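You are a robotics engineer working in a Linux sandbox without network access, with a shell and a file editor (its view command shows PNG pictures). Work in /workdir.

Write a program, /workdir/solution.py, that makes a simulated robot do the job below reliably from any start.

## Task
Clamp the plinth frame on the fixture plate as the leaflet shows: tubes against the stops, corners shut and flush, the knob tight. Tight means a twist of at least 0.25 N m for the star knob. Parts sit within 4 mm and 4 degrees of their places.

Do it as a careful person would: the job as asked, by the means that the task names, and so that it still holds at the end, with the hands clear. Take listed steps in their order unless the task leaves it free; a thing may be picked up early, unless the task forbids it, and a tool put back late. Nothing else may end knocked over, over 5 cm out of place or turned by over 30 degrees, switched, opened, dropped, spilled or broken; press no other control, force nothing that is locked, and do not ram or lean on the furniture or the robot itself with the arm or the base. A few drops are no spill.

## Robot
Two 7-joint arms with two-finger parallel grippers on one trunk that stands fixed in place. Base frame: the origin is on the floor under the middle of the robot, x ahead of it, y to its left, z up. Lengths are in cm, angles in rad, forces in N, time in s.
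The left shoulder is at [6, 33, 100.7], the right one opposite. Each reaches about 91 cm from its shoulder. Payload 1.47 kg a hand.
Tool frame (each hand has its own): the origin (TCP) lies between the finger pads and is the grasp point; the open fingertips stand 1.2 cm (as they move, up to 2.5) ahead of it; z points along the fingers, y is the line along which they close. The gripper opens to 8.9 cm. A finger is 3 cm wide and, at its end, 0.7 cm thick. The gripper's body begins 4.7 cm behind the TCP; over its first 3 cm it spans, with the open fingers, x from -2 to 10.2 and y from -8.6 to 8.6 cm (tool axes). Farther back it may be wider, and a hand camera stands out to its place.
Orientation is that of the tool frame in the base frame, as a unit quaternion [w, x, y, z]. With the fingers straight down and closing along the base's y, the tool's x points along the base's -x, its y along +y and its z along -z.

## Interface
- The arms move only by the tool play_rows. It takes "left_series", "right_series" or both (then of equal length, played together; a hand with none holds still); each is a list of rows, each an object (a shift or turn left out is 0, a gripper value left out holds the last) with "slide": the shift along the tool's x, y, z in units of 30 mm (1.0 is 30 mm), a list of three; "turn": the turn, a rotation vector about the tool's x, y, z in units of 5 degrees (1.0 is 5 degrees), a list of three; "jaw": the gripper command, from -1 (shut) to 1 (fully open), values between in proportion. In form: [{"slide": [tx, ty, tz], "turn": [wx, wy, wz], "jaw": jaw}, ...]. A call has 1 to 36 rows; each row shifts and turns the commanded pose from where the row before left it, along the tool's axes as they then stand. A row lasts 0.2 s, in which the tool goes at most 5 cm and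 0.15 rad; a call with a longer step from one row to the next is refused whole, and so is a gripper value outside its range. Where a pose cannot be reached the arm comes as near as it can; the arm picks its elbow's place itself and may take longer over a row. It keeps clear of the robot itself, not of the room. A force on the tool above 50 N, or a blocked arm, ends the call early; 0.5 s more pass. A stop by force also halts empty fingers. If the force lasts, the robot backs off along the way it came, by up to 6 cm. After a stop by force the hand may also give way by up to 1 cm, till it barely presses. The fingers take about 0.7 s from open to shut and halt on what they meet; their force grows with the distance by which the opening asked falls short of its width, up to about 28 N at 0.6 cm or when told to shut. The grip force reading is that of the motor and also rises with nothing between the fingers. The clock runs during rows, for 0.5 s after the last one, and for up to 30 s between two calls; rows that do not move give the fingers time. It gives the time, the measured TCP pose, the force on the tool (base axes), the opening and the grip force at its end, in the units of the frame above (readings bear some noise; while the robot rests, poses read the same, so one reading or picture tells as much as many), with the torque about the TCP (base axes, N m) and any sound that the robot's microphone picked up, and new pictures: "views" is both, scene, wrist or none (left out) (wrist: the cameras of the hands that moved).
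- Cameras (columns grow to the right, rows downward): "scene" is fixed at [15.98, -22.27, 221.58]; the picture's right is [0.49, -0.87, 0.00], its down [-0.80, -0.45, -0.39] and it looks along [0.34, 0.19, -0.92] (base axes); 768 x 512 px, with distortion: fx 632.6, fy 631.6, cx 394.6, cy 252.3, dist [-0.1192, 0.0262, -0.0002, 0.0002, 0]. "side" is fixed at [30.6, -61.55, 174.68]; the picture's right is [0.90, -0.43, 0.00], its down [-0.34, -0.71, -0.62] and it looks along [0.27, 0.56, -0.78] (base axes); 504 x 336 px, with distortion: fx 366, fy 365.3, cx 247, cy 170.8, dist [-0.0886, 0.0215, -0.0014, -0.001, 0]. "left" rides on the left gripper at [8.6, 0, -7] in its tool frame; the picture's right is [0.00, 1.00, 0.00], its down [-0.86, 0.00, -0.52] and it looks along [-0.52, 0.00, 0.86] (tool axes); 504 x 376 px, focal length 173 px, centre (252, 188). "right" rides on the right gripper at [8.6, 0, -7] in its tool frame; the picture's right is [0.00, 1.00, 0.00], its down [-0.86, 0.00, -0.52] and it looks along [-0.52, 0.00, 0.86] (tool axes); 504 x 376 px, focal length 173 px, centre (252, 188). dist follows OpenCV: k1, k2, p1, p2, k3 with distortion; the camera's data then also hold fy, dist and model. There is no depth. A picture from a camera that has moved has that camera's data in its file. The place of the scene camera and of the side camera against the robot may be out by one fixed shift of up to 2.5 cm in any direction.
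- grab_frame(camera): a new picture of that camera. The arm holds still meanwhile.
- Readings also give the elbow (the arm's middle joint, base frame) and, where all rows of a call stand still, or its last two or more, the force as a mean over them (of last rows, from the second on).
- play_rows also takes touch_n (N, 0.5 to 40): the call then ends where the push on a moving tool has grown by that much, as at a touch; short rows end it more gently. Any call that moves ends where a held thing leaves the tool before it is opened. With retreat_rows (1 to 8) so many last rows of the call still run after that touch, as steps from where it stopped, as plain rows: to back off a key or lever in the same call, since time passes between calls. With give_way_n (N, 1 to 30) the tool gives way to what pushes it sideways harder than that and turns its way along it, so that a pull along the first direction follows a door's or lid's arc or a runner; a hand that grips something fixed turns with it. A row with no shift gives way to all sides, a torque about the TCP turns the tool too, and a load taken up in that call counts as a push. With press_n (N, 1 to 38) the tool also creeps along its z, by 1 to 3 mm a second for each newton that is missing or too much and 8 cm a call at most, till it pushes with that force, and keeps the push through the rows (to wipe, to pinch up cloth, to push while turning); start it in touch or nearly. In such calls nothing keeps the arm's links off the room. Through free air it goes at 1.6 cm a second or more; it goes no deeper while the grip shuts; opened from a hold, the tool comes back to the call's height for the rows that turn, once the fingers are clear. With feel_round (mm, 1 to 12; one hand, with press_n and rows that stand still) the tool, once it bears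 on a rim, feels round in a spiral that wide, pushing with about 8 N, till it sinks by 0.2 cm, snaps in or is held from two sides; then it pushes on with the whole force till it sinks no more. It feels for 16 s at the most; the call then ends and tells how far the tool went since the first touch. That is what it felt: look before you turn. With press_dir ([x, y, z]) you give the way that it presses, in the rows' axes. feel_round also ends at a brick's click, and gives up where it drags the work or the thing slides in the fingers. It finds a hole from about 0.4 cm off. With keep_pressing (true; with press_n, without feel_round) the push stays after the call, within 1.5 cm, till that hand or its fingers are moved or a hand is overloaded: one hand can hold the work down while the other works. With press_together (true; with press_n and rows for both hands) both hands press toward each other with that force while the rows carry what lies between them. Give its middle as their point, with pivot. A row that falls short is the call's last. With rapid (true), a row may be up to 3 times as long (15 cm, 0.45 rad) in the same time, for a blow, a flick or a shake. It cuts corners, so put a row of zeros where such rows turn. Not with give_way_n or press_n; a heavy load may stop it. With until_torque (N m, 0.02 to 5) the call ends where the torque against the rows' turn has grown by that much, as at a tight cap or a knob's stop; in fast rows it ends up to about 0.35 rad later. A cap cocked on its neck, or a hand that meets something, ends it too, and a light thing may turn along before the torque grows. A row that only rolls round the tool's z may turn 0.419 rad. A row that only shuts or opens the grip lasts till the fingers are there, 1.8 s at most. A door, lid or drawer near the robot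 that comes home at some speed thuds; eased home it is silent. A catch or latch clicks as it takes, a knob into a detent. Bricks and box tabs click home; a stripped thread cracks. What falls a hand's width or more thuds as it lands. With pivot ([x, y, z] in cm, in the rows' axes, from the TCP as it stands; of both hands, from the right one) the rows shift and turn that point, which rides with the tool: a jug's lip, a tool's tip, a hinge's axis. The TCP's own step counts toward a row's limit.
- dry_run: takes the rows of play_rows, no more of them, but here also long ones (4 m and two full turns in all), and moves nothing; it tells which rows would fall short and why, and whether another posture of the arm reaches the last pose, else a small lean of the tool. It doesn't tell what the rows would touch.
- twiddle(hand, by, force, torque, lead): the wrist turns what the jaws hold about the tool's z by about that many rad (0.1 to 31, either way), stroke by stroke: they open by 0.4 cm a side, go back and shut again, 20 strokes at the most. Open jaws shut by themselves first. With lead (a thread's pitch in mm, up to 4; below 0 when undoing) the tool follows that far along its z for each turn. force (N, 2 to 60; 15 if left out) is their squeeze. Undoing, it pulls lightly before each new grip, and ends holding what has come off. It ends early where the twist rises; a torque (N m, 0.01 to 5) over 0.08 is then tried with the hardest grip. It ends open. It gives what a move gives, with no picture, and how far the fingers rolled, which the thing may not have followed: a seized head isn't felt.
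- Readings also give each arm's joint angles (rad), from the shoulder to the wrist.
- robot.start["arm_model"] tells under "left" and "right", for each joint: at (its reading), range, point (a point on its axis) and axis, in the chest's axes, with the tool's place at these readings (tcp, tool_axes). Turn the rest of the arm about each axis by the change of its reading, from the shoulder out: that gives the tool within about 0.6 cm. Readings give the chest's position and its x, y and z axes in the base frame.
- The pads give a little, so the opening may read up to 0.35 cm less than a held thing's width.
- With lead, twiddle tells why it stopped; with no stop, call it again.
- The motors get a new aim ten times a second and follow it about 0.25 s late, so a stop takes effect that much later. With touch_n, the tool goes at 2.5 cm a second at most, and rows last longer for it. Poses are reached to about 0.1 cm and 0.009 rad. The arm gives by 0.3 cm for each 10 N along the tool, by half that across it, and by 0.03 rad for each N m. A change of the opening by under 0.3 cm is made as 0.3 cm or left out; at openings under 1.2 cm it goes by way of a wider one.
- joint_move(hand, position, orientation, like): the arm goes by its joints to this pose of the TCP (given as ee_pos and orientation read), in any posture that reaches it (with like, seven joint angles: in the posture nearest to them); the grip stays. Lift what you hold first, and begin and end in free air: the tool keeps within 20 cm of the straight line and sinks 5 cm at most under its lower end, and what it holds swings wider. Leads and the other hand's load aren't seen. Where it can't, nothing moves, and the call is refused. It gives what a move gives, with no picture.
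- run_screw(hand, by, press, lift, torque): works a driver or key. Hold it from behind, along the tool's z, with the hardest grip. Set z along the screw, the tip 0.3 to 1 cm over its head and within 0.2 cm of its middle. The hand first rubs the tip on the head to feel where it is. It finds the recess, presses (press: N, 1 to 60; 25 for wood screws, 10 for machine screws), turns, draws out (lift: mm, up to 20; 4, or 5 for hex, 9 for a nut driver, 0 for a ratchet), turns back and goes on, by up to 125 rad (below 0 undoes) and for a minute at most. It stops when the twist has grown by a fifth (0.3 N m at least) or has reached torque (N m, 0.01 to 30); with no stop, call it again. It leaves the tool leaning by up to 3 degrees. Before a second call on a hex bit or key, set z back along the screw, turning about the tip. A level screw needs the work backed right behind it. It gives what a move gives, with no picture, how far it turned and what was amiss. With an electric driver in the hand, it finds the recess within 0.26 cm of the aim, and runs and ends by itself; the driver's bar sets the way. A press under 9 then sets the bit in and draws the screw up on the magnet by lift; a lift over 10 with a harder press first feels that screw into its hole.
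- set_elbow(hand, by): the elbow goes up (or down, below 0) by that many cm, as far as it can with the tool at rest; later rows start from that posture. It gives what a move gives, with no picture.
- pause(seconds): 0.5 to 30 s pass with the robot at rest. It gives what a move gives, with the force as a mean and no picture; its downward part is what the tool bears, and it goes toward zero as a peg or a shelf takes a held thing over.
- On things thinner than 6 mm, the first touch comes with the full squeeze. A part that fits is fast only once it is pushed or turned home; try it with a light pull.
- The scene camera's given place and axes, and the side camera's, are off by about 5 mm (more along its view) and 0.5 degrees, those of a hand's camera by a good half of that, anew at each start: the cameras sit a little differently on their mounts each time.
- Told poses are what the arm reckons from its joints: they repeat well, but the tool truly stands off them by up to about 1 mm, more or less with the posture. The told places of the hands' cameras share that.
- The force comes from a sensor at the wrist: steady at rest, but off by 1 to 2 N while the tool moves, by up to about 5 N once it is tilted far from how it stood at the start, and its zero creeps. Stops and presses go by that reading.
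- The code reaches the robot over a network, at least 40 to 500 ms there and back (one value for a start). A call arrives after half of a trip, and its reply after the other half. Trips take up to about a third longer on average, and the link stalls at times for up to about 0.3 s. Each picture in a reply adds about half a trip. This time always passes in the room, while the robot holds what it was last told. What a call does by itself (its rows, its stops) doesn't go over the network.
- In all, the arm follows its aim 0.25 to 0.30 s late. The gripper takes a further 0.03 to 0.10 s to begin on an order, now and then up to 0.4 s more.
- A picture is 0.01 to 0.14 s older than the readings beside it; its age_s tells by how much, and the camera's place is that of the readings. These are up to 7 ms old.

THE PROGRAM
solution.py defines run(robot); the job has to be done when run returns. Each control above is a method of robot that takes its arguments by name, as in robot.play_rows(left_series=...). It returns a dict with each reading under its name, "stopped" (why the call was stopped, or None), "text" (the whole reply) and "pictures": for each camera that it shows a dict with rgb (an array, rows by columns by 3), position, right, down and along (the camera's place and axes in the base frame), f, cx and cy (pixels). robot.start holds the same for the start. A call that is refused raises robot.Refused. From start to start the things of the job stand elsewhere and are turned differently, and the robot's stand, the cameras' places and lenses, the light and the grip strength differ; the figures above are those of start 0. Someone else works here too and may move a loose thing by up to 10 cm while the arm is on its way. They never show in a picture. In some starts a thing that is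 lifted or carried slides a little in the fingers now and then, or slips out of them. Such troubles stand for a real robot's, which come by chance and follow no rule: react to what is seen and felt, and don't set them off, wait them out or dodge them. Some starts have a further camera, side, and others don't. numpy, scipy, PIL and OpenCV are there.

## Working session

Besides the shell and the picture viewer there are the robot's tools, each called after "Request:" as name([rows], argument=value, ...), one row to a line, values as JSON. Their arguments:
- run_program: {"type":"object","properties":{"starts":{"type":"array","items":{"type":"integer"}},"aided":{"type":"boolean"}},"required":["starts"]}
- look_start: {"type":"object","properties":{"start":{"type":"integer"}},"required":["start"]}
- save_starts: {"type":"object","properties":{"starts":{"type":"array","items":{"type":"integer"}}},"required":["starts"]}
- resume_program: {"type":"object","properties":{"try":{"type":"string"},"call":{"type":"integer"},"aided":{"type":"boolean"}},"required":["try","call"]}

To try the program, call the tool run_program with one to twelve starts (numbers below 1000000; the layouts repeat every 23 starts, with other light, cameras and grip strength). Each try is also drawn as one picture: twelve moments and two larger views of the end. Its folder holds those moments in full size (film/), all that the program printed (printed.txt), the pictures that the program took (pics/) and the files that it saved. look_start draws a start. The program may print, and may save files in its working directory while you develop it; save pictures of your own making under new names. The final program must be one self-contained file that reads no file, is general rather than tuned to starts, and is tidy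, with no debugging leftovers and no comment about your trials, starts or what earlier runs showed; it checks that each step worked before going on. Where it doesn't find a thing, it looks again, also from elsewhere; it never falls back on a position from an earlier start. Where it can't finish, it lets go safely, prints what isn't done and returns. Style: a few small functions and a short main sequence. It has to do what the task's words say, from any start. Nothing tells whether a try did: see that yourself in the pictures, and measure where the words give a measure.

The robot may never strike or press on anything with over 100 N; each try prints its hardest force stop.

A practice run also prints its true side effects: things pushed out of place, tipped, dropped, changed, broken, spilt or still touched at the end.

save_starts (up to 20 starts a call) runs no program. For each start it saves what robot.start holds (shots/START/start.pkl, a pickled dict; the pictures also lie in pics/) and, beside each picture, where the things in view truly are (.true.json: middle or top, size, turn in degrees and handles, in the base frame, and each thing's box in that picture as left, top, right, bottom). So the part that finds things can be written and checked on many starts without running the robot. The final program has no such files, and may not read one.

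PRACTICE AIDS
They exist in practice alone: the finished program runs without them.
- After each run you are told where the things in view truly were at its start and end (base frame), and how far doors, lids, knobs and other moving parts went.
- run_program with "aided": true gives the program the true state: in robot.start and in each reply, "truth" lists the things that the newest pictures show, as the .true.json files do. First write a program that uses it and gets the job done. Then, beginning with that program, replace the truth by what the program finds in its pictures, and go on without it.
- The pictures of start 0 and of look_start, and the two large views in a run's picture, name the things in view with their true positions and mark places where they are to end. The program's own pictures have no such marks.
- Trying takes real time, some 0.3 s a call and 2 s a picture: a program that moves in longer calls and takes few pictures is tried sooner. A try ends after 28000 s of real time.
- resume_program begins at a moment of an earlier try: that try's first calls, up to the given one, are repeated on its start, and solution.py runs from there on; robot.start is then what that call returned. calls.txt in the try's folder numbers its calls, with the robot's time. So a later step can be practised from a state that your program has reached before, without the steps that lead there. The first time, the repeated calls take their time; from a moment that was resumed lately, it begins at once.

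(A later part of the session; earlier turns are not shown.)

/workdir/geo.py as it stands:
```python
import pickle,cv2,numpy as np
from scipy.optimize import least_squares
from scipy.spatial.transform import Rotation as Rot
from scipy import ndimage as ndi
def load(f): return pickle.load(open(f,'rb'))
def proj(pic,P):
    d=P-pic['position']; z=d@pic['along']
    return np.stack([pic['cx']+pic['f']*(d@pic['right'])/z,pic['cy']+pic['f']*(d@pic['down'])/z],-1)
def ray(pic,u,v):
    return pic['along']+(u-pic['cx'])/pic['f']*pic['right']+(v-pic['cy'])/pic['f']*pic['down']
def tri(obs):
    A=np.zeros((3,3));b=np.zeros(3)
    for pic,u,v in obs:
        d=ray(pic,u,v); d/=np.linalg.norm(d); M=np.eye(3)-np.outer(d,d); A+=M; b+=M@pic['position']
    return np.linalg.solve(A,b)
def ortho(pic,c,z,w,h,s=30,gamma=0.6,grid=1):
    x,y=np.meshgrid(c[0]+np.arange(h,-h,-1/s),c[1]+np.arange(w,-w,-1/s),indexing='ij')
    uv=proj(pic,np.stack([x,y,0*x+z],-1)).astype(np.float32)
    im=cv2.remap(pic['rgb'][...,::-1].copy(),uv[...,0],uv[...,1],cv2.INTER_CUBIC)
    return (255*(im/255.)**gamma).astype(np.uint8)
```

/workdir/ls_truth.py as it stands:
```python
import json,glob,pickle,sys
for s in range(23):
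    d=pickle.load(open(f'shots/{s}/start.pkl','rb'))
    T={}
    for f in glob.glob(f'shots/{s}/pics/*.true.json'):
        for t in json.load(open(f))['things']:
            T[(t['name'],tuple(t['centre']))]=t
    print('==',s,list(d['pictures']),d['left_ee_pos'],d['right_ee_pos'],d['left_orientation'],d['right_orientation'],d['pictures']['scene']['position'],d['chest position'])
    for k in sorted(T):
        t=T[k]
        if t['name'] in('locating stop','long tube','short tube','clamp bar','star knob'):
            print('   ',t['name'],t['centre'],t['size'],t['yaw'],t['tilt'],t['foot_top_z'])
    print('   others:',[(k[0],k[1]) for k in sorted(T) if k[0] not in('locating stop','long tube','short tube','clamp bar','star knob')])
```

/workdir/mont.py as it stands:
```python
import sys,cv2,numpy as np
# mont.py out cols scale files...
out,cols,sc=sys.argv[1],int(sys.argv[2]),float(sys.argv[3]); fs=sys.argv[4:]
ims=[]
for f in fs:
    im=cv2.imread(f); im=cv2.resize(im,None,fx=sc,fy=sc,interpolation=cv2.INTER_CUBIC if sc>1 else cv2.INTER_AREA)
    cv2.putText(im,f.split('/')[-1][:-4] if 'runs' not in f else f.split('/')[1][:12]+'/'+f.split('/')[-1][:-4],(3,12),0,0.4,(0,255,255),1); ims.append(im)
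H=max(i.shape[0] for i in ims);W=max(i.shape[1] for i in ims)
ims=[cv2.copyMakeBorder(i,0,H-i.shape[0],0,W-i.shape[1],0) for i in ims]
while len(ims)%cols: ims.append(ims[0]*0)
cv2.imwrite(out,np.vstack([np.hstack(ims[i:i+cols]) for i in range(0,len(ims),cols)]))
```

View /workdir/v/m.png

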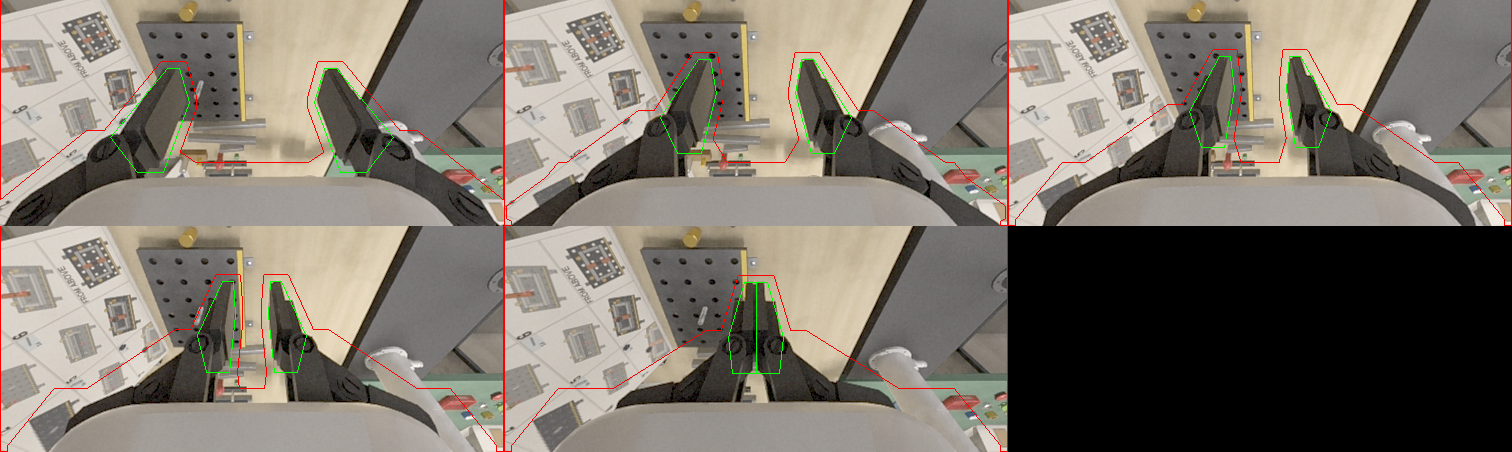

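```bash
cd /workdir && ls && cat src/a_base.py src/b_view.py dev.py
```

```text
cal.py
dev.py
dims.py
ex1.py
ex2.py
ex3.py
ex4.py
ex5.py
geo.py
kin.py
lib0.py
ls_truth.py
mont.py
ov.py
pics
runs
shots
solution.py
src
start0
v
"""Clamps the plinth frame on the fixture plate, in the order that the leaflet shows.

Lengths are in cm and angles in degrees. A pose is a 4 x 4 matrix in the base frame. The
plate's frame has its origin at the foot of the stud, with x away from the yellow stripe.
"""
import itertools
from dataclasses import dataclass

import cv2
import numpy as np
from scipy import ndimage
from scipy.optimize import least_squares
from scipy.spatial.transform import Rotation

BENCH = 74.0
PLATE_TOP = 78.0
STUD_HEIGHT = 4.3
HOLES = np.array([(x, y, 0) for x in np.arange(-7.5, 8, 5) for y in np.arange(-12.5, 13, 5)])
HOLE_RADIUS = 0.78
UP = np.array([0.0, 0.0, 1.0])


class Trouble(Exception):
    """A step went wrong; the message tells how."""


# ---------------------------------------------------------------- geometry

def pose(position=(0, 0, 0), yaw=0.0, pitch=0.0, roll=0.0):
    out = np.eye(4)
    out[:3, :3] = Rotation.from_euler('ZYX', [yaw, pitch, roll], degrees=True).as_matrix()
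    out[:3, 3] = position
    return out


def tool_pose(position, heading=0.0, tilt=0.0, roll=0.0):
    """Fingers down with the camera toward `heading`; `tilt` swings the fingers that way."""
    return pose(position, heading, -tilt, 180 + roll)


def inv(frame):
    return np.linalg.inv(frame)


def apply(frame, points):
    return np.asarray(points, float) @ frame[:3, :3].T + frame[:3, 3]


def shifted(frame, by):
    out = frame.copy()
    out[:3, 3] += by
    return out


def yaw_of(frame):
    return np.degrees(np.arctan2(frame[1, 0], frame[0, 0]))


def wrap(angle, period=360.0):
    return (angle + period / 2) % period - period / 2


def apart(a, b):
    """The level distance between two poses."""
    return np.linalg.norm(a[:2, 3] - b[:2, 3])


def corners(xs, ys, zs):
    return np.array(list(itertools.product(xs, ys, zs)), float)


def disc(radius, z=0.0, count=24):
    angle = np.arange(count) * 2 * np.pi / count
    return np.stack([radius * np.cos(angle), radius * np.sin(angle), np.full(count, z)], -1)


def cylinder(radius, z0, z1):
    return np.vstack([disc(radius, z0), disc(radius, z1)])


# ---------------------------------------------------------------- the hand's shape

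CAMERA = np.array([8.6, 0.0, -7.0])
CAMERA_TILT = 31.0
FULL_OPENING = 8.9


def fingertip(opening):
    """How far the fingertips stand ahead of the TCP."""
    return np.interp(opening, [0, 2.5, 4, 6, 8.9], [2.47, 2.53, 2.45, 2.14, 1.27])


def finger_shape(opening):
    """The fingers and their links, as convex pieces in the tool frame."""
    half, tip = opening / 2, fingertip(opening)
    elbow_y = np.interp(opening, [0, 2.5, 6, 8.9], [5.4, 6.5, 7.8, 8.6])
    elbow_z = np.interp(opening, [0, 2.5, 6, 8.9], [-4.0, -4.3, -5.0, -6.0])
    pad = np.vstack([corners((-1.6, 1.6), (half, half + 0.75), (tip,)),
                     corners((-1.6, 1.6), (half, half + 1.3), (tip - 4.2,))])
    link = np.vstack([corners((-1.6, 1.6), (half, half + 2.0), (tip - 4.2,)),
                      corners((-1.0, 1.0), (elbow_y,), (elbow_z,)),
                      corners((-1.6, 1.6), (0.5,), (-4.9,))])
    return [piece * (1, side, 1) for piece in (pad, link) for side in (1, -1)]


# ---------------------------------------------------------------- pictures

class View:
    """A picture from a hand's camera. `mount` corrects the camera's told place and axes."""

    def __init__(self, picture, tool, opening, mount):
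        self.rgb = picture['rgb'].astype(np.float32)
        self.focal = picture['f']
        self.centre = np.array([picture['cx'], picture['cy']]) - 0.5
        self.told_place = np.array(picture['position'], float)
        self.told_axes = np.array([picture['right'], picture['down'], picture['along']]).T
        self.tool, self.opening = tool, opening
        self.set_mount(mount)
        self.clear = self.clear_of_hand()

    def set_mount(self, mount):
        self.place = self.told_place + self.told_axes @ mount[:3]
        self.axes = self.told_axes @ Rotation.from_rotvec(mount[3:]).as_matrix()

    def pixel(self, points):
        local = (points - self.place) @ self.axes
        return local[..., :2] / np.maximum(local[..., 2:], 0.05) * self.focal + self.centre

    def on_level(self, pixels, z):
        flat = (pixels - self.centre) / self.focal
        rays = np.concatenate([flat, np.ones_like(flat[..., :1])], -1) @ self.axes.T
        return self.place + rays * (z - self.place[2]) / np.minimum(rays[..., 2:], -1e-3)

    def outline(self, points):
        hull = cv2.convexHull(self.pixel(points).astype(np.float32))
        return hull[:, 0].astype(float)

    def mask(self, pieces, grow=0):
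        """The pixels that these convex pieces cover."""
        out = np.zeros(self.rgb.shape[:2], np.uint8)
        for piece in pieces:
            hull = np.clip(self.outline(piece), -4000, 4000)
            cv2.fillConvexPoly(out, np.round(hull * 16).astype(np.int32), 1, shift=4)
        if grow:
            out = cv2.dilate(out, np.ones((2 * grow + 1, 2 * grow + 1), np.uint8))
        return out > 0

    def clear_of_hand(self):
        palm = corners((-2, 3.2), (-5.2, 5.2), (-4.7, -8.0))
        pieces = [apply(self.tool, piece) for piece in finger_shape(self.opening) + [palm]]
        return ~self.mask(pieces, grow=6)

    def sample(self, layer, points, outside=0.0):
        """The layer's values where these points show."""
        pixels = self.pixel(points).astype(np.float32)
        grid = pixels.reshape(-1, pixels.shape[-2], 2)
        values = cv2.remap(np.asarray(layer, np.float32), grid[..., 0], grid[..., 1],
                           cv2.INTER_LINEAR, borderValue=(outside,) * 4)
        return values.reshape(points.shape[:-1] + layer.shape[2:])
import glob,pickle,json,numpy as np,cv2,time
np.set_printoptions(suppress=True,precision=2,linewidth=200)
def src(*names):
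    return ''.join(open(f).read() for f in sorted(glob.glob('/workdir/src/*.py')) if not names or f.split('/')[-1][0] in names)
def loadsrc(g,*names):
    open('/tmp/cat_src.py','w').write(src(*names)); exec(compile(src(*names),'/tmp/cat_src.py','exec'),g)
def survey(s,g):
    d=glob.glob(f'/workdir/runs/00[78]_start{s}')[0]; V={}; T={}
    for a in 'LR':
        for i in range(6):
            pic,truth,p,R=pickle.load(open(f'{d}/{a}{i}.pkl','rb'))
            tool=np.eye(4); tool[:3,:3]=R; tool[:3,3]=p
            V[f'{a}{i}']=g['View'](pic,tool,8.87,np.zeros(6))
            for t in truth: T[(t['name'],tuple(t['centre']))]=t
    return V,list(T.values())
```

```bash
cd /workdir && cat lib0.py cal.py && python3 ls_truth.py | head -150
```

```text
import numpy as np, pickle, cv2
from scipy.spatial.transform import Rotation as Rot
DOWN=np.diag([-1.,1.,-1.])
def rz(a): return Rot.from_euler('z',a,degrees=True).as_matrix()
def ry(a): return Rot.from_euler('y',a,degrees=True).as_matrix()
def rx(a): return Rot.from_euler('x',a,degrees=True).as_matrix()
class Arm:
    def __init__(s,robot,name):
        s.r=robot; s.n=name; s.take(robot.start); s.p=s.mp.copy(); s.R=s.mR.copy()
    def take(s,rep):
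        s.rep=rep
        if s.n+'_ee_pos' in rep:
            s.mp=np.array(rep[s.n+'_ee_pos']); q=rep[s.n+'_orientation']
            s.mR=Rot.from_quat([q[1],q[2],q[3],q[0]]).as_matrix()
    def rows(s,p,R,step=3.0,astep=0.12,jaw=None):
        p=np.array(p,float); rv=Rot.from_matrix(s.R.T@R).as_rotvec()
        n=int(max(1,np.ceil(np.linalg.norm(p-s.p)/step),np.ceil(np.linalg.norm(rv)/astep)))
        rows=[];Rc=s.R.copy()
        for i in range(n):
            r={'slide':(Rc.T@(p-s.p)/n/3).tolist(),'turn':(np.degrees(rv/n)/5).tolist()}
            if jaw is not None: r['jaw']=jaw
            rows.append(r); Rc=Rc@Rot.from_rotvec(rv/n).as_matrix()
        return rows
    def go(s,p,R=None,step=3.0,jaw=None,**kw):
        R=s.R if R is None else R
        rows=s.rows(p,R,step,jaw=jaw)
        for i in range(0,len(rows),36):
            rep=s.r.play_rows(**{s.n+'_series':rows[i:i+36]},**kw); s.take(rep)
        s.p=np.array(p,float); s.R=R
        err=np.linalg.norm(s.mp-s.p)
        if rep['stopped'] or err>0.3:
            print('go',s.n,p,'stopped',rep['stopped'],'at',s.mp); s.p=s.mp.copy(); s.R=s.mR.copy()
        return rep
    def snap(s,name):
        rep=s.r.grab_frame(camera=s.n); pic=rep['pictures'][s.n]
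        pickle.dump((pic,rep.get('truth'),s.mp,s.mR),open(name+'.pkl','wb'))
        cv2.imwrite(name+'.png',pic['rgb'][...,::-1]); return pic
def look_pose(cam,target,yaw=0):
    """tool pose that puts the camera at cam looking at target"""
    a=np.array(target,float)-cam; a/=np.linalg.norm(a)
    right=rz(yaw)@np.array([0,1.,0]); right-=a*(a@right); right/=np.linalg.norm(right)
    down=np.cross(a,right)
    C=np.array([[0,1,0],[-0.856,0,-0.517],[-0.517,0,0.856]]).T
    R=np.array([right,down,a]).T@C.T
    R=Rot.from_matrix(R).as_matrix()
    return np.array(cam)-R@np.array([8.6,0,-7]),R
def quat(R):
    q=Rot.from_matrix(R).as_quat(); return [q[3],q[0],q[1],q[2]]
def jm(a,p,R,**kw):
    rep=a.r.joint_move(hand=a.n,position=list(map(float,p)),orientation=quat(R),**kw); a.take(rep); a.p=np.array(p,float); a.R=R
    print('jm',a.n,a.mp,rep[a.n+'_joint angles'],rep['stopped'])
def jaw(a,w):
    rep=a.r.play_rows(**{a.n+'_series':[{'jaw':2*w/8.9-1}]}); a.take(rep); print('jaw',w,rep[a.n+'_grip_width'],rep[a.n+'_finger_force'],rep['time_s'])
def ori(h,t=0,r=0): return rz(h)@ry(-t)@rx(180+r)
def cam_pose(c,h,t):
    R=ori(h,t); return np.array(c,float)-R@np.array([8.6,0,-7]),R
from geo import *
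import sys
def rz(a): c,s=np.cos(a),np.sin(a); return np.array([[c,-s,0],[s,c,0],[0,0,1]])
def cam(pic,m):
    A=np.array([pic['right'],pic['down'],pic['along']]).T
    return pic['position']+A@m[:3],A@Rot.from_rotvec(m[3:6]).as_matrix()
def pr(pic,m,P):
    c,A=cam(pic,m); q=(P-c)@A
    return q[...,:2]/q[...,2:]*pic['f']+[pic['cx'],pic['cy']]
def back(pic,m,uv,z):
    c,A=cam(pic,m); d=np.concatenate([(uv-[pic['cx'],pic['cy']])/pic['f'],np.ones(uv.shape[:-1]+(1,))],-1)@A.T
    return c+d*((z-c[2])/d[...,2:])
H=np.array([(x,y,0) for x in(-7.5,-2.5,2.5,7.5) for y in (-12.5,-7.5,-2.5,2.5,7.5,12.5)])
a=np.arange(24)*np.pi/12; N=np.stack([np.cos(a),np.sin(a),0*a],-1)
def measure(pic,m,pl,r,reach):
    R=rz(pl[3]); s=np.linspace(-reach,reach,25)
    P=(H[:,None,None]+N[None,:,None]*(r+s)[None,None,:,None])@R.T+pl[:3]
    uv=pr(pic,m,P)
    im=cv2.GaussianBlur(np.sqrt(pic['rgb'].astype(np.float32)),(0,0),0.5)
    v=np.stack([ndi.map_coordinates(im[...,k],[uv[...,1],uv[...,0]],order=3,cval=np.nan) for k in range(3)],-1)
    g=np.linalg.norm(np.diff(v,axis=2),axis=-1); g=np.nan_to_num(g)
    w=g**4; sm=(s[1:]+s[:-1])/2
    w=w*np.exp(-(sm/reach*1.0)**2)
    e=(w*sm).sum(-1)/(w.sum(-1)+1e-12)
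    E=pr(pic,m,(H[:,None]+N[None]*(r+e)[...,None])@R.T+pl[:3])
    ok=(g.max(-1)/(s[1]-s[0])>3)&(E[...,1]<215+100*(abs(E[...,0]-252)<55))&(E[...,1]>2)&(E[...,0]>2)&(E[...,0]<501)
    idx=np.broadcast_to(np.arange(24)[:,None],ok.shape)
    return E[ok],idx[ok]
def fit(pics,pl):
    x=np.r_[np.zeros(6),pl,0.8,1]
    for reach in(.6,.5,.35,.25,.2,.2):
        M=[measure(p,x[:6],x[6:10],x[10],reach) for p in pics]
        def res(x,sep=False):
            o=[]
            for p,(E,i) in zip(pics,M):
                q=(back(p,x[:6],E,x[8])-x[6:9])@rz(x[9])
                o.append(np.linalg.norm(q-H[i]*x[11],axis=1)-x[10])
            return o if sep else np.concatenate(o+[x[:3]*0.05,x[3:6]*2])
        x=least_squares(res,x,loss='soft_l1',f_scale=.03).x
        print(np.round(x,3),[(len(r),round(float(np.median(abs(r))),3)) for r in res(x,1)])
    return x
if __name__=='__main__':
    R='runs/005_start13/'
    P={n:load(R+n+'.pkl')[0] for n in ['L0','L1','L2','L3','L4','L5','L6','L7','L8','R0','R1','R2','R3','R4','R5']}
    print('corner far left',tri([(P['L0'],168,127),(P['L1'],113,100),(P['L2'],146,309),(P['L4'],109,93),(P['L7'],313,45)]))
    c=tri([(P['L0'],364,127),(P['L1'],394,100),(P['L2'],146,30),(P['L4'],398,93)]);print('corner far right',c)
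    pl=np.r_[c[0]-10,c[1]+15,c[2],0]
    xl=fit([P[n] for n in ['L0','L1','L2','L3','L4','L5','L6','L7']],pl)
    xr=fit([P[n] for n in ['R0','R1','R2','R3','R4','R5']],pl)
    pickle.dump((xl,xr),open('v/cal13.pkl','wb'))
== 0 ['scene', 'right', 'left', 'side'] [44.0, 22.52, 101.7] [34.83, -60.78, 105.5] [0.0, 0.0, 1.0, 0.0] [0.0, 0.0, 1.0, -0.001] [ 15.98 -22.27 221.58] [0.0, 0.01, 100.69]
    clamp bar [63.1, -34.0, 74.6] [2.5, 12.8, 1.2] 88.0 0 [74.0, 75.2]
    locating stop [61.4, -11.2, 76.5] [2.5, 2.5, 5.0] 46.0 0 [74.0, 79.0]
    locating stop [65.9, -27.9, 76.9] [2.5, 2.5, 5.0] -95.0 0 [74.4, 79.4]
    locating stop [72.0, -22.8, 76.9] [2.5, 2.5, 5.0] -95.0 0 [74.4, 79.4]
    locating stop [84.1, -29.3, 76.5] [2.5, 2.5, 5.0] 5.0 0 [74.0, 79.0]
    long tube [56.8, 27.3, 75.0] [22.4, 2.0, 2.0] 5.0 0 [74.0, 76.0]
    long tube [59.7, 35.3, 75.0] [22.4, 2.0, 2.0] -5.0 0 [74.0, 76.0]
    short tube [57.0, 40.8, 75.0] [8.3, 2.0, 2.0] -171.0 0 [74.0, 76.0]
    short tube [83.6, 33.7, 75.0] [8.3, 2.0, 2.0] -162.0 0 [74.0, 76.0]
    star knob [54.1, -14.8, 75.3] [4.2, 3.8, 2.7] 35.0 0 [74.0, 76.7]
   others: [('angle stop', (68.5, 46.0, 76.5)), ('ball handle', (61.5, 47.0, 76.5)), ('bending lever', (60.7, 53.5, 76.2)), ('push cap', (55.5, 47.5, 74.8)), ('short stop rack', (71.0, 46.0, 75.0)), ('tall stop', (73.5, 46.0, 77.3))]
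== 1 ['scene', 'right', 'left', 'side'] [41.31, 20.81, 103.76] [44.33, -67.55, 99.19] [0.0, 0.0, 1.0, 0.0] [0.0, 0.0, 1.0, 0.0] [ 23.97 -29.86 185.51] [0.01, 0.0, 100.69]
    clamp bar [43.8, -11.5, 74.6] [2.5, 12.8, 1.2] 3.0 0 [74.0, 75.2]
    locating stop [61.5, -14.7, 76.5] [2.5, 2.5, 5.0] -34.0 0 [74.0, 79.0]
    locating stop [69.1, -26.6, 76.9] [2.5, 2.5, 5.0] -90.0 0 [74.4, 79.4]
    locating stop [69.1, -21.0, 76.9] [2.5, 2.5, 5.0] -90.0 0 [74.4, 79.4]
    locating stop [80.9, -26.6, 76.5] [2.5, 2.5, 5.0] 33.0 0 [74.0, 79.0]
    long tube [60.9, 25.8, 75.0] [22.4, 2.0, 2.0] -6.0 0 [74.0, 76.0]
    long tube [64.9, 33.2, 75.0] [22.4, 2.0, 2.0] -2.0 0 [74.0, 76.0]
    short tube [54.5, 37.8, 75.0] [8.3, 2.0, 2.0] 8.0 0 [74.0, 76.0]
    short tube [82.1, 33.8, 75.0] [8.3, 2.0, 2.0] -127.0 0 [74.0, 76.0]
    star knob [51.9, -11.1, 75.3] [4.2, 3.8, 2.7] 61.0 0 [74.0, 76.7]
   others: [('ball handle', (61.5, 47.0, 76.5)), ('push cap', (55.5, 47.5, 74.8))]
== 2 ['scene', 'right', 'left', 'side'] [41.75, 20.08, 103.79] [46.38, -65.22, 102.46] [0.0, 0.0, 1.0, 0.0] [0.0, 0.001, 1.0, -0.001] [ 22.06  -4.87 187.35] [0.0, -0.0, 100.69]
    clamp bar [45.4, 0.6, 74.6] [2.5, 12.8, 1.2] 111.0 0 [74.0, 75.2]
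    locating stop [59.4, -30.7, 76.5] [2.5, 2.5, 5.0] -86.0 0 [74.0, 79.0]
    locating stop [68.1, -12.8, 76.5] [2.5, 2.5, 5.0] 5.0 0 [74.0, 79.0]
    locating stop [81.7, -23.5, 75.3] [2.5, 2.5, 5.0] -87.0 90 [73.5, 77.0]
    locating stop [85.8, -27.2, 76.5] [2.5, 2.5, 5.0] 143.0 0 [74.0, 79.0]
    long tube [60.8, 27.3, 75.0] [22.4, 2.0, 2.0] 174.0 0 [74.0, 76.0]
    long tube [65.0, 32.0, 75.0] [22.4, 2.0, 2.0] 0.0 0 [74.0, 76.0]
    short tube [42.6, 37.0, 75.0] [8.3, 2.0, 2.0] 154.0 0 [74.0, 76.0]
    short tube [73.5, 38.3, 75.0] [8.3, 2.0, 2.0] -22.0 0 [74.0, 76.0]
    star knob [60.7, -22.7, 75.3] [4.2, 3.8, 2.7] -99.0 0 [74.0, 76.7]
   others: [('ball handle', (61.5, 47.0, 76.5)), ('push cap', (55.5, 47.5, 74.8))]
== 3 ['scene', 'right', 'left', 'side'] [43.94, 14.53, 104.12] [41.47, -20.46, 109.09] [0.0, 0.0, 1.0, 0.0] [0.0, 0.0, 1.0, 0.0] [ 34.1   26.57 177.02] [-0.01, -0.0, 100.69]
    clamp bar [48.8, -19.6, 74.6] [2.5, 12.8, 1.2] -163.0 0 [74.0, 75.2]
    locating stop [69.2, -26.3, 76.9] [2.5, 2.5, 5.0] -90.0 0 [74.4, 79.4]
    locating stop [69.2, -20.7, 76.9] [2.5, 2.5, 5.0] -90.0 0 [74.4, 79.4]
    locating stop [73.0, -12.6, 76.5] [2.5, 2.5, 5.0] 92.0 0 [74.0, 79.0]
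    locating stop [80.2, -21.8, 76.5] [2.5, 2.5, 5.0] -83.0 0 [74.0, 79.0]
    long tube [49.8, 26.1, 75.0] [22.4, 2.0, 2.0] -176.0 0 [74.0, 76.0]
    long tube [66.4, 31.2, 75.0] [22.4, 2.0, 2.0] 0.0 0 [74.0, 76.0]
    short tube [54.7, 40.5, 75.0] [8.3, 2.0, 2.0] -58.0 0 [74.0, 76.0]
    short tube [78.4, 39.5, 75.0] [8.3, 2.0, 2.0] 175.0 0 [74.0, 76.0]
    star knob [56.9, -19.2, 75.3] [4.2, 3.8, 2.7] -127.0 0 [74.0, 76.7]
   others: []
== 4 ['scene', 'right', 'left', 'side'] [33.06, 62.49, 102.12] [46.41, -65.1, 104.61] [0.0, 0.0, 1.0, -0.001] [0.0, 0.0, 1.0, 0.0] [  5.2  -13.05 229.68] [-0.02, 0.0, 100.68]
    clamp bar [53.1, -16.8, 74.6] [2.5, 12.8, 1.2] 151.0 0 [74.0, 75.2]
    locating stop [69.2, -21.3, 76.9] [2.5, 2.5, 5.0] -90.0 0 [74.4, 79.4]
    locating stop [69.2, -15.7, 76.9] [2.5, 2.5, 5.0] -90.0 0 [74.4, 79.4]
    locating stop [73.6, -29.2, 75.2] [2.5, 2.5, 5.0] -1.0 90 [73.6, 76.9]
    locating stop [85.2, -21.7, 76.5] [2.5, 2.5, 5.0] -52.0 0 [74.0, 79.0]
    long tube [56.0, 28.8, 75.0] [22.4, 2.0, 2.0] 171.0 0 [74.0, 76.0]
    long tube [66.6, 37.7, 75.0] [22.4, 2.0, 2.0] -3.0 0 [74.0, 76.0]
    short tube [65.1, 44.7, 75.0] [8.3, 2.0, 2.0] 10.0 0 [74.0, 76.0]
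    short tube [84.4, 45.0, 75.0] [8.3, 2.0, 2.0] -82.0 0 [74.0, 76.0]
    star knob [61.5, -12.8, 75.3] [4.2, 3.8, 2.7] 72.0 0 [74.0, 76.7]
   others: [('angle stop', (68.5, 51.0, 76.5)), ('ball handle', (61.5, 52.0, 76.5)), ('bending lever', (60.7, 58.5, 76.2)), ('push cap', (55.5, 52.5, 74.8))]
== 5 ['scene', 'right', 'left', 'side'] [46.33, 22.52, 101.57] [34.84, -60.76, 104.09] [0.0, 0.0, 1.0, 0.0] [0.0, 0.0, 1.0, 0.0] [ 59.93  21.59 190.65] [-0.01, -0.0, 100.71]
    clamp bar [55.1, -25.9, 74.6] [2.5, 12.8, 1.2] 25.0 0 [74.0, 75.2]
    locating stop [69.1, -11.4, 76.5] [2.5, 2.5, 5.0] -22.0 0 [74.0, 79.0]
    locating stop [69.2, -26.3, 76.9] [2.5, 2.5, 5.0] -90.0 0 [74.4, 79.4]
    locating stop [69.2, -20.7, 76.9] [2.5, 2.5, 5.0] -90.0 0 [74.4, 79.4]
    locating stop [82.8, -32.2, 76.5] [2.5, 2.5, 5.0] 129.0 0 [74.0, 79.0]
    long tube [62.8, 24.0, 75.0] [22.4, 2.0, 2.0] 6.0 0 [74.0, 76.0]
    long tube [64.4, 31.1, 75.0] [22.4, 2.0, 2.0] 4.0 0 [74.0, 76.0]
    short tube [48.5, 38.6, 75.0] [8.3, 2.0, 2.0] -16.0 0 [74.0, 76.0]
    short tube [90.6, 36.5, 75.0] [8.3, 2.0, 2.0] 38.0 0 [74.0, 76.0]
    star knob [45.4, -13.8, 75.3] [4.2, 3.8, 2.7] 20.0 0 [74.0, 76.7]
   others: [('angle stop', (68.5, 46.0, 76.5)), ('ball handle', (61.5, 47.0, 76.5)), ('bending lever', (60.7, 53.5, 76.2)), ('push cap', (55.5, 47.5, 74.8)), ('short stop rack', (71.0, 46.0, 75.0)), ('tall stop', (73.5, 46.0, 77.3))]
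== 6 ['scene', 'right', 'left', 'side'] [41.87, 19.72, 104.59] [41.87, -19.72, 105.96] [0.0, -0.001, 1.0, 0.0] [0.0, 0.001, 1.0, 0.0] [ 71.97  -1.72 179.68] [0.01, -0.0, 100.71]
    clamp bar [41.2, -19.6, 74.6] [2.5, 12.8, 1.2] 62.0 0 [74.0, 75.2]
    locating stop [69.2, -26.3, 76.9] [2.5, 2.5, 5.0] -90.0 0 [74.4, 79.4]
    locating stop [69.7, -12.3, 76.5] [2.5, 2.5, 5.0] 158.0 0 [74.0, 79.0]
    locating stop [81.3, -29.9, 76.5] [2.5, 2.5, 5.0] 4.0 0 [74.0, 79.0]
    locating stop [86.8, -21.5, 76.5] [2.5, 2.5, 5.0] -78.0 0 [74.0, 79.0]
    long tube [62.3, 26.2, 75.0] [22.4, 2.0, 2.0] 5.0 0 [74.0, 76.0]
    long tube [63.9, 31.4, 75.0] [22.4, 2.0, 2.0] 3.0 0 [74.0, 76.0]
    short tube [59.9, 39.2, 75.0] [8.3, 2.0, 2.0] 70.0 0 [74.0, 76.0]
    short tube [89.3, 35.8, 75.0] [8.3, 2.0, 2.0] -34.0 0 [74.0, 76.0]
    star knob [59.1, -10.7, 75.3] [4.2, 3.8, 2.7] -160.0 0 [74.0, 76.7]
   others: [('ball handle', (61.5, 47.0, 76.5)), ('push cap', (55.5, 47.5, 74.8)), ('square stop rack', (72.0, -23.5, 75.2))]
== 7 ['scene', 'right', 'left', 'side'] [43.02, 17.1, 107.7] [42.91, -17.36, 102.2] [0.0, 0.0, 1.0, 0.0] [0.0, 0.0, 1.0, 0.0] [ 67.54  -6.66 181.01] [0.02, 0.01, 100.7]
    clamp bar [44.6, -13.2, 74.6] [2.5, 12.8, 1.2] 42.0 0 [74.0, 75.2]
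    locating stop [66.0, -12.9, 76.9] [2.5, 2.5, 5.0] -77.0 0 [74.4, 79.4]
    locating stop [67.9, -25.6, 76.5] [2.5, 2.5, 5.0] -105.0 0 [74.0, 79.0]
    locating stop [71.5, -11.6, 76.9] [2.5, 2.5, 5.0] -77.0 0 [74.4, 79.4]
    locating stop [91.0, -23.2, 76.5] [2.5, 2.5, 5.0] 80.0 0 [74.0, 79.0]
    long tube [57.6, 25.7, 75.0] [22.4, 2.0, 2.0] -7.0 0 [74.0, 76.0]
    long tube [67.2, 32.0, 75.0] [22.4, 2.0, 2.0] 1.0 0 [74.0, 76.0]
    short tube [48.5, 39.2, 75.0] [8.3, 2.0, 2.0] 164.0 0 [74.0, 76.0]
    short tube [81.7, 38.5, 75.0] [8.3, 2.0, 2.0] -142.0 0 [74.0, 76.0]
    star knob [55.1, -20.4, 75.3] [4.2, 3.8, 2.7] 126.0 0 [74.0, 76.7]
   others: [('square stop rack', (69.4, -15.0, 75.2))]
== 8 ['scene', 'right', 'left', 'side'] [41.96, 19.52, 103.84] [43.95, -67.95, 99.13] [0.0, 0.0, 1.0, 0.0] [-0.001, 0.001, 1.0, 0.001] [ 27.81  -9.8  193.71] [-0.01, -0.01, 100.7]
    clamp bar [59.6, -13.4, 74.6] [2.5, 12.8, 1.2] 134.0 0 [74.0, 75.2]
    locating stop [69.2, -20.7, 76.9] [2.5, 2.5, 5.0] -90.0 0 [74.4, 79.4]
    locating stop [70.3, -14.7, 76.5] [2.5, 2.5, 5.0] -166.0 0 [74.0, 79.0]
    locating stop [77.8, -31.6, 76.5] [2.5, 2.5, 5.0] -1.0 0 [74.0, 79.0]
    locating stop [81.8, -26.8, 76.5] [2.5, 2.5, 5.0] 65.0 0 [74.0, 79.0]
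    long tube [53.6, 24.3, 75.0] [22.4, 2.0, 2.0] -171.0 0 [74.0, 76.0]
    long tube [58.2, 31.9, 75.0] [22.4, 2.0, 2.0] 6.0 0 [74.0, 76.0]
    short tube [60.5, 40.5, 75.0] [8.3, 2.0, 2.0] -2.0 0 [74.0, 76.0]
    short tube [84.7, 37.7, 75.0] [8.3, 2.0, 2.0] 125.0 0 [74.0, 76.0]
    star knob [45.3, -18.1, 75.3] [4.2, 3.8, 2.7] 3.0 0 [74.0, 76.7]
   others: [('ball handle', (61.5, 47.0, 76.5)), ('push cap', (55.5, 47.5, 74.8))]
== 9 ['scene', 'right', 'left', 'side'] [41.59, 20.38, 108.61] [41.73, -19.99, 108.03] [0.0, 0.0, 1.0, 0.0] [0.001, 0.0, 1.0, 0.0] [ 46.21 -20.   208.74] [-0.01, 0.01, 100.7]
    clamp bar [53.1, -12.7, 74.6] [2.5, 12.8, 1.2] 74.0 0 [74.0, 75.2]
    locating stop [67.4, -22.7, 76.9] [2.5, 2.5, 5.0] -76.0 0 [74.4, 79.4]
    locating stop [68.8, -28.1, 76.9] [2.5, 2.5, 5.0] -76.0 0 [74.4, 79.4]
    locating stop [73.3, -11.9, 76.5] [2.5, 2.5, 5.0] -13.0 0 [74.0, 79.0]
    locating stop [90.4, -19.3, 76.5] [2.5, 2.5, 5.0] 177.0 0 [74.0, 79.0]
    long tube [59.2, 31.1, 75.0] [22.4, 2.0, 2.0] -2.0 0 [74.0, 76.0]
    long tube [62.2, 24.3, 75.0] [22.4, 2.0, 2.0] 5.0 0 [74.0, 76.0]
    short tube [57.5, 38.2, 75.0] [8.3, 2.0, 2.0] 91.0 0 [74.0, 76.0]
    short tube [92.9, 32.6, 75.0] [8.3, 2.0, 2.0] -35.0 0 [74.0, 76.0]
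    star knob [53.8, -24.7, 75.3] [4.2, 3.8, 2.7] 18.0 0 [74.0, 76.7]
   others: [('square stop rack', (70.8, -24.7, 75.2))]
== 10 ['scene', 'right', 'left', 'side'] [41.77, 19.91, 102.38] [45.64, -66.03, 101.27] [0.001, 0.0, 1.0, 0.0] [0.0, 0.0, 1.0, 0.0] [ 16.99   0.5  189.16] [-0.01, 0.01, 100.7]
    clamp bar [58.2, -13.4, 74.6] [2.5, 12.8, 1.2] -64.0 0 [74.0, 75.2]
    locating stop [62.7, -26.2, 76.5] [2.5, 2.5, 5.0] -106.0 0 [74.0, 79.0]
    locating stop [72.4, -11.4, 76.5] [2.5, 2.5, 5.0] 7.0 0 [74.0, 79.0]
    locating stop [76.7, -34.2, 75.2] [2.5, 2.5, 5.0] 180.0 90 [73.6, 76.9]
    locating stop [83.9, -19.1, 76.5] [2.5, 2.5, 5.0] 21.0 0 [74.0, 79.0]
    long tube [47.5, 25.2, 75.0] [22.4, 2.0, 2.0] -177.0 0 [74.0, 76.0]
    long tube [65.9, 32.4, 75.0] [22.4, 2.0, 2.0] 5.0 0 [74.0, 76.0]
    short tube [44.7, 40.1, 75.0] [8.3, 2.0, 2.0] 9.0 0 [74.0, 76.0]
    short tube [76.9, 40.6, 75.0] [8.3, 2.0, 2.0] -4.0 0 [74.0, 76.0]
    star knob [45.7, -13.0, 75.3] [4.2, 3.8, 2.7] -169.0 0 [74.0, 76.7]
   others: [('ball handle', (61.5, 47.0, 76.5)), ('push cap', (55.5, 47.5, 74.8))]
== 11 ['scene', 'right', 'left', 'side'] [43.62, 15.54, 106.31] [34.66, -18.11, 111.37] [0.001, 0.0, 1.0, 0.0] [0.0, 0.0, 1.0, 0.0] [ 29.47   1.17 184.77] [0.01, -0.01, 100.7]
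    clamp bar [54.6, -12.3, 74.6] [2.5, 12.8, 1.2] -112.0 0 [74.0, 75.2]
    locating stop [67.5, -30.1, 76.5] [2.5, 2.5, 5.0] 45.0 0 [74.0, 79.0]
    locating stop [74.5, -8.7, 75.2] [2.5, 2.5, 5.0] -26.0 90 [73.6, 76.9]
    locating stop [84.1, -28.5, 76.5] [2.5, 2.5, 5.0] -143.0 0 [74.0, 79.0]
    locating stop [85.3, -20.2, 76.5] [2.5, 2.5, 5.0] -135.0 0 [74.0, 79.0]
    long tube [41.2, 18.7, 75.0] [22.4, 2.0, 2.0] -138.0 0 [74.0, 76.0]
    long tube [65.2, 27.8, 75.0] [22.4, 2.0, 2.0] -22.0 0 [74.0, 76.0]
    short tube [54.7, 40.4, 75.0] [8.3, 2.0, 2.0] 12.0 0 [74.0, 76.0]
    short tube [73.0, 35.7, 75.0] [8.3, 2.0, 2.0] 2.0 0 [74.0, 76.0]
    star knob [53.5, -23.7, 75.3] [4.2, 3.8, 2.7] -8.0 0 [74.0, 76.7]
   others: []
== 12 ['scene', 'right', 'left', 'side'] [36.07, 15.22, 111.32] [44.89, -66.94, 101.59] [0.0, 0.0, 1.0, 0.0] [0.0, 0.0, 1.0, 0.0] [ 28.9  -25.44 190.69] [0.0, 0.01, 100.7]
    clamp bar [44.8, -7.3, 74.6] [2.5, 12.8, 1.2] 174.0 0 [74.0, 75.2]
    locating stop [67.6, -12.9, 76.9] [2.5, 2.5, 5.0] -93.0 0 [74.4, 79.4]
    locating stop [68.6, -33.9, 76.5] [2.5, 2.5, 5.0] 6.0 0 [74.0, 79.0]
    locating stop [71.9, -24.6, 76.5] [2.5, 2.5, 5.0] -128.0 0 [74.0, 79.0]
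    locating stop [73.2, -13.2, 76.9] [2.5, 2.5, 5.0] -93.0 0 [74.4, 79.4]
```

```bash
cd /workdir && python3 mont.py v/m.png 3 1.0 runs/007_start2/L0.png runs/007_start2/L1.png runs/007_start2/L3.png runs/007_start2/R0.png runs/007_start2/R1.png runs/007_start2/R2.png runs/007_start2/R3.png runs/007_start2/R4.png runs/007_start2/R5.png; ls runs; ls start0/pics
```

```text
003_start0
004_start0
005_start13
006_start4
007_start0
007_start1
007_start10
007_start11
007_start2
007_start3
007_start4
007_start5
007_start6
007_start7
007_start8
007_start9
008_start12
008_start13
008_start14
008_start15
008_start16
008_start17
008_start18
008_start19
008_start20
008_start21
008_start22
000_left.json
000_left.png
000_right.json
000_right.png
000_scene.json
000_scene.png
000_side.json
000_side.png
```

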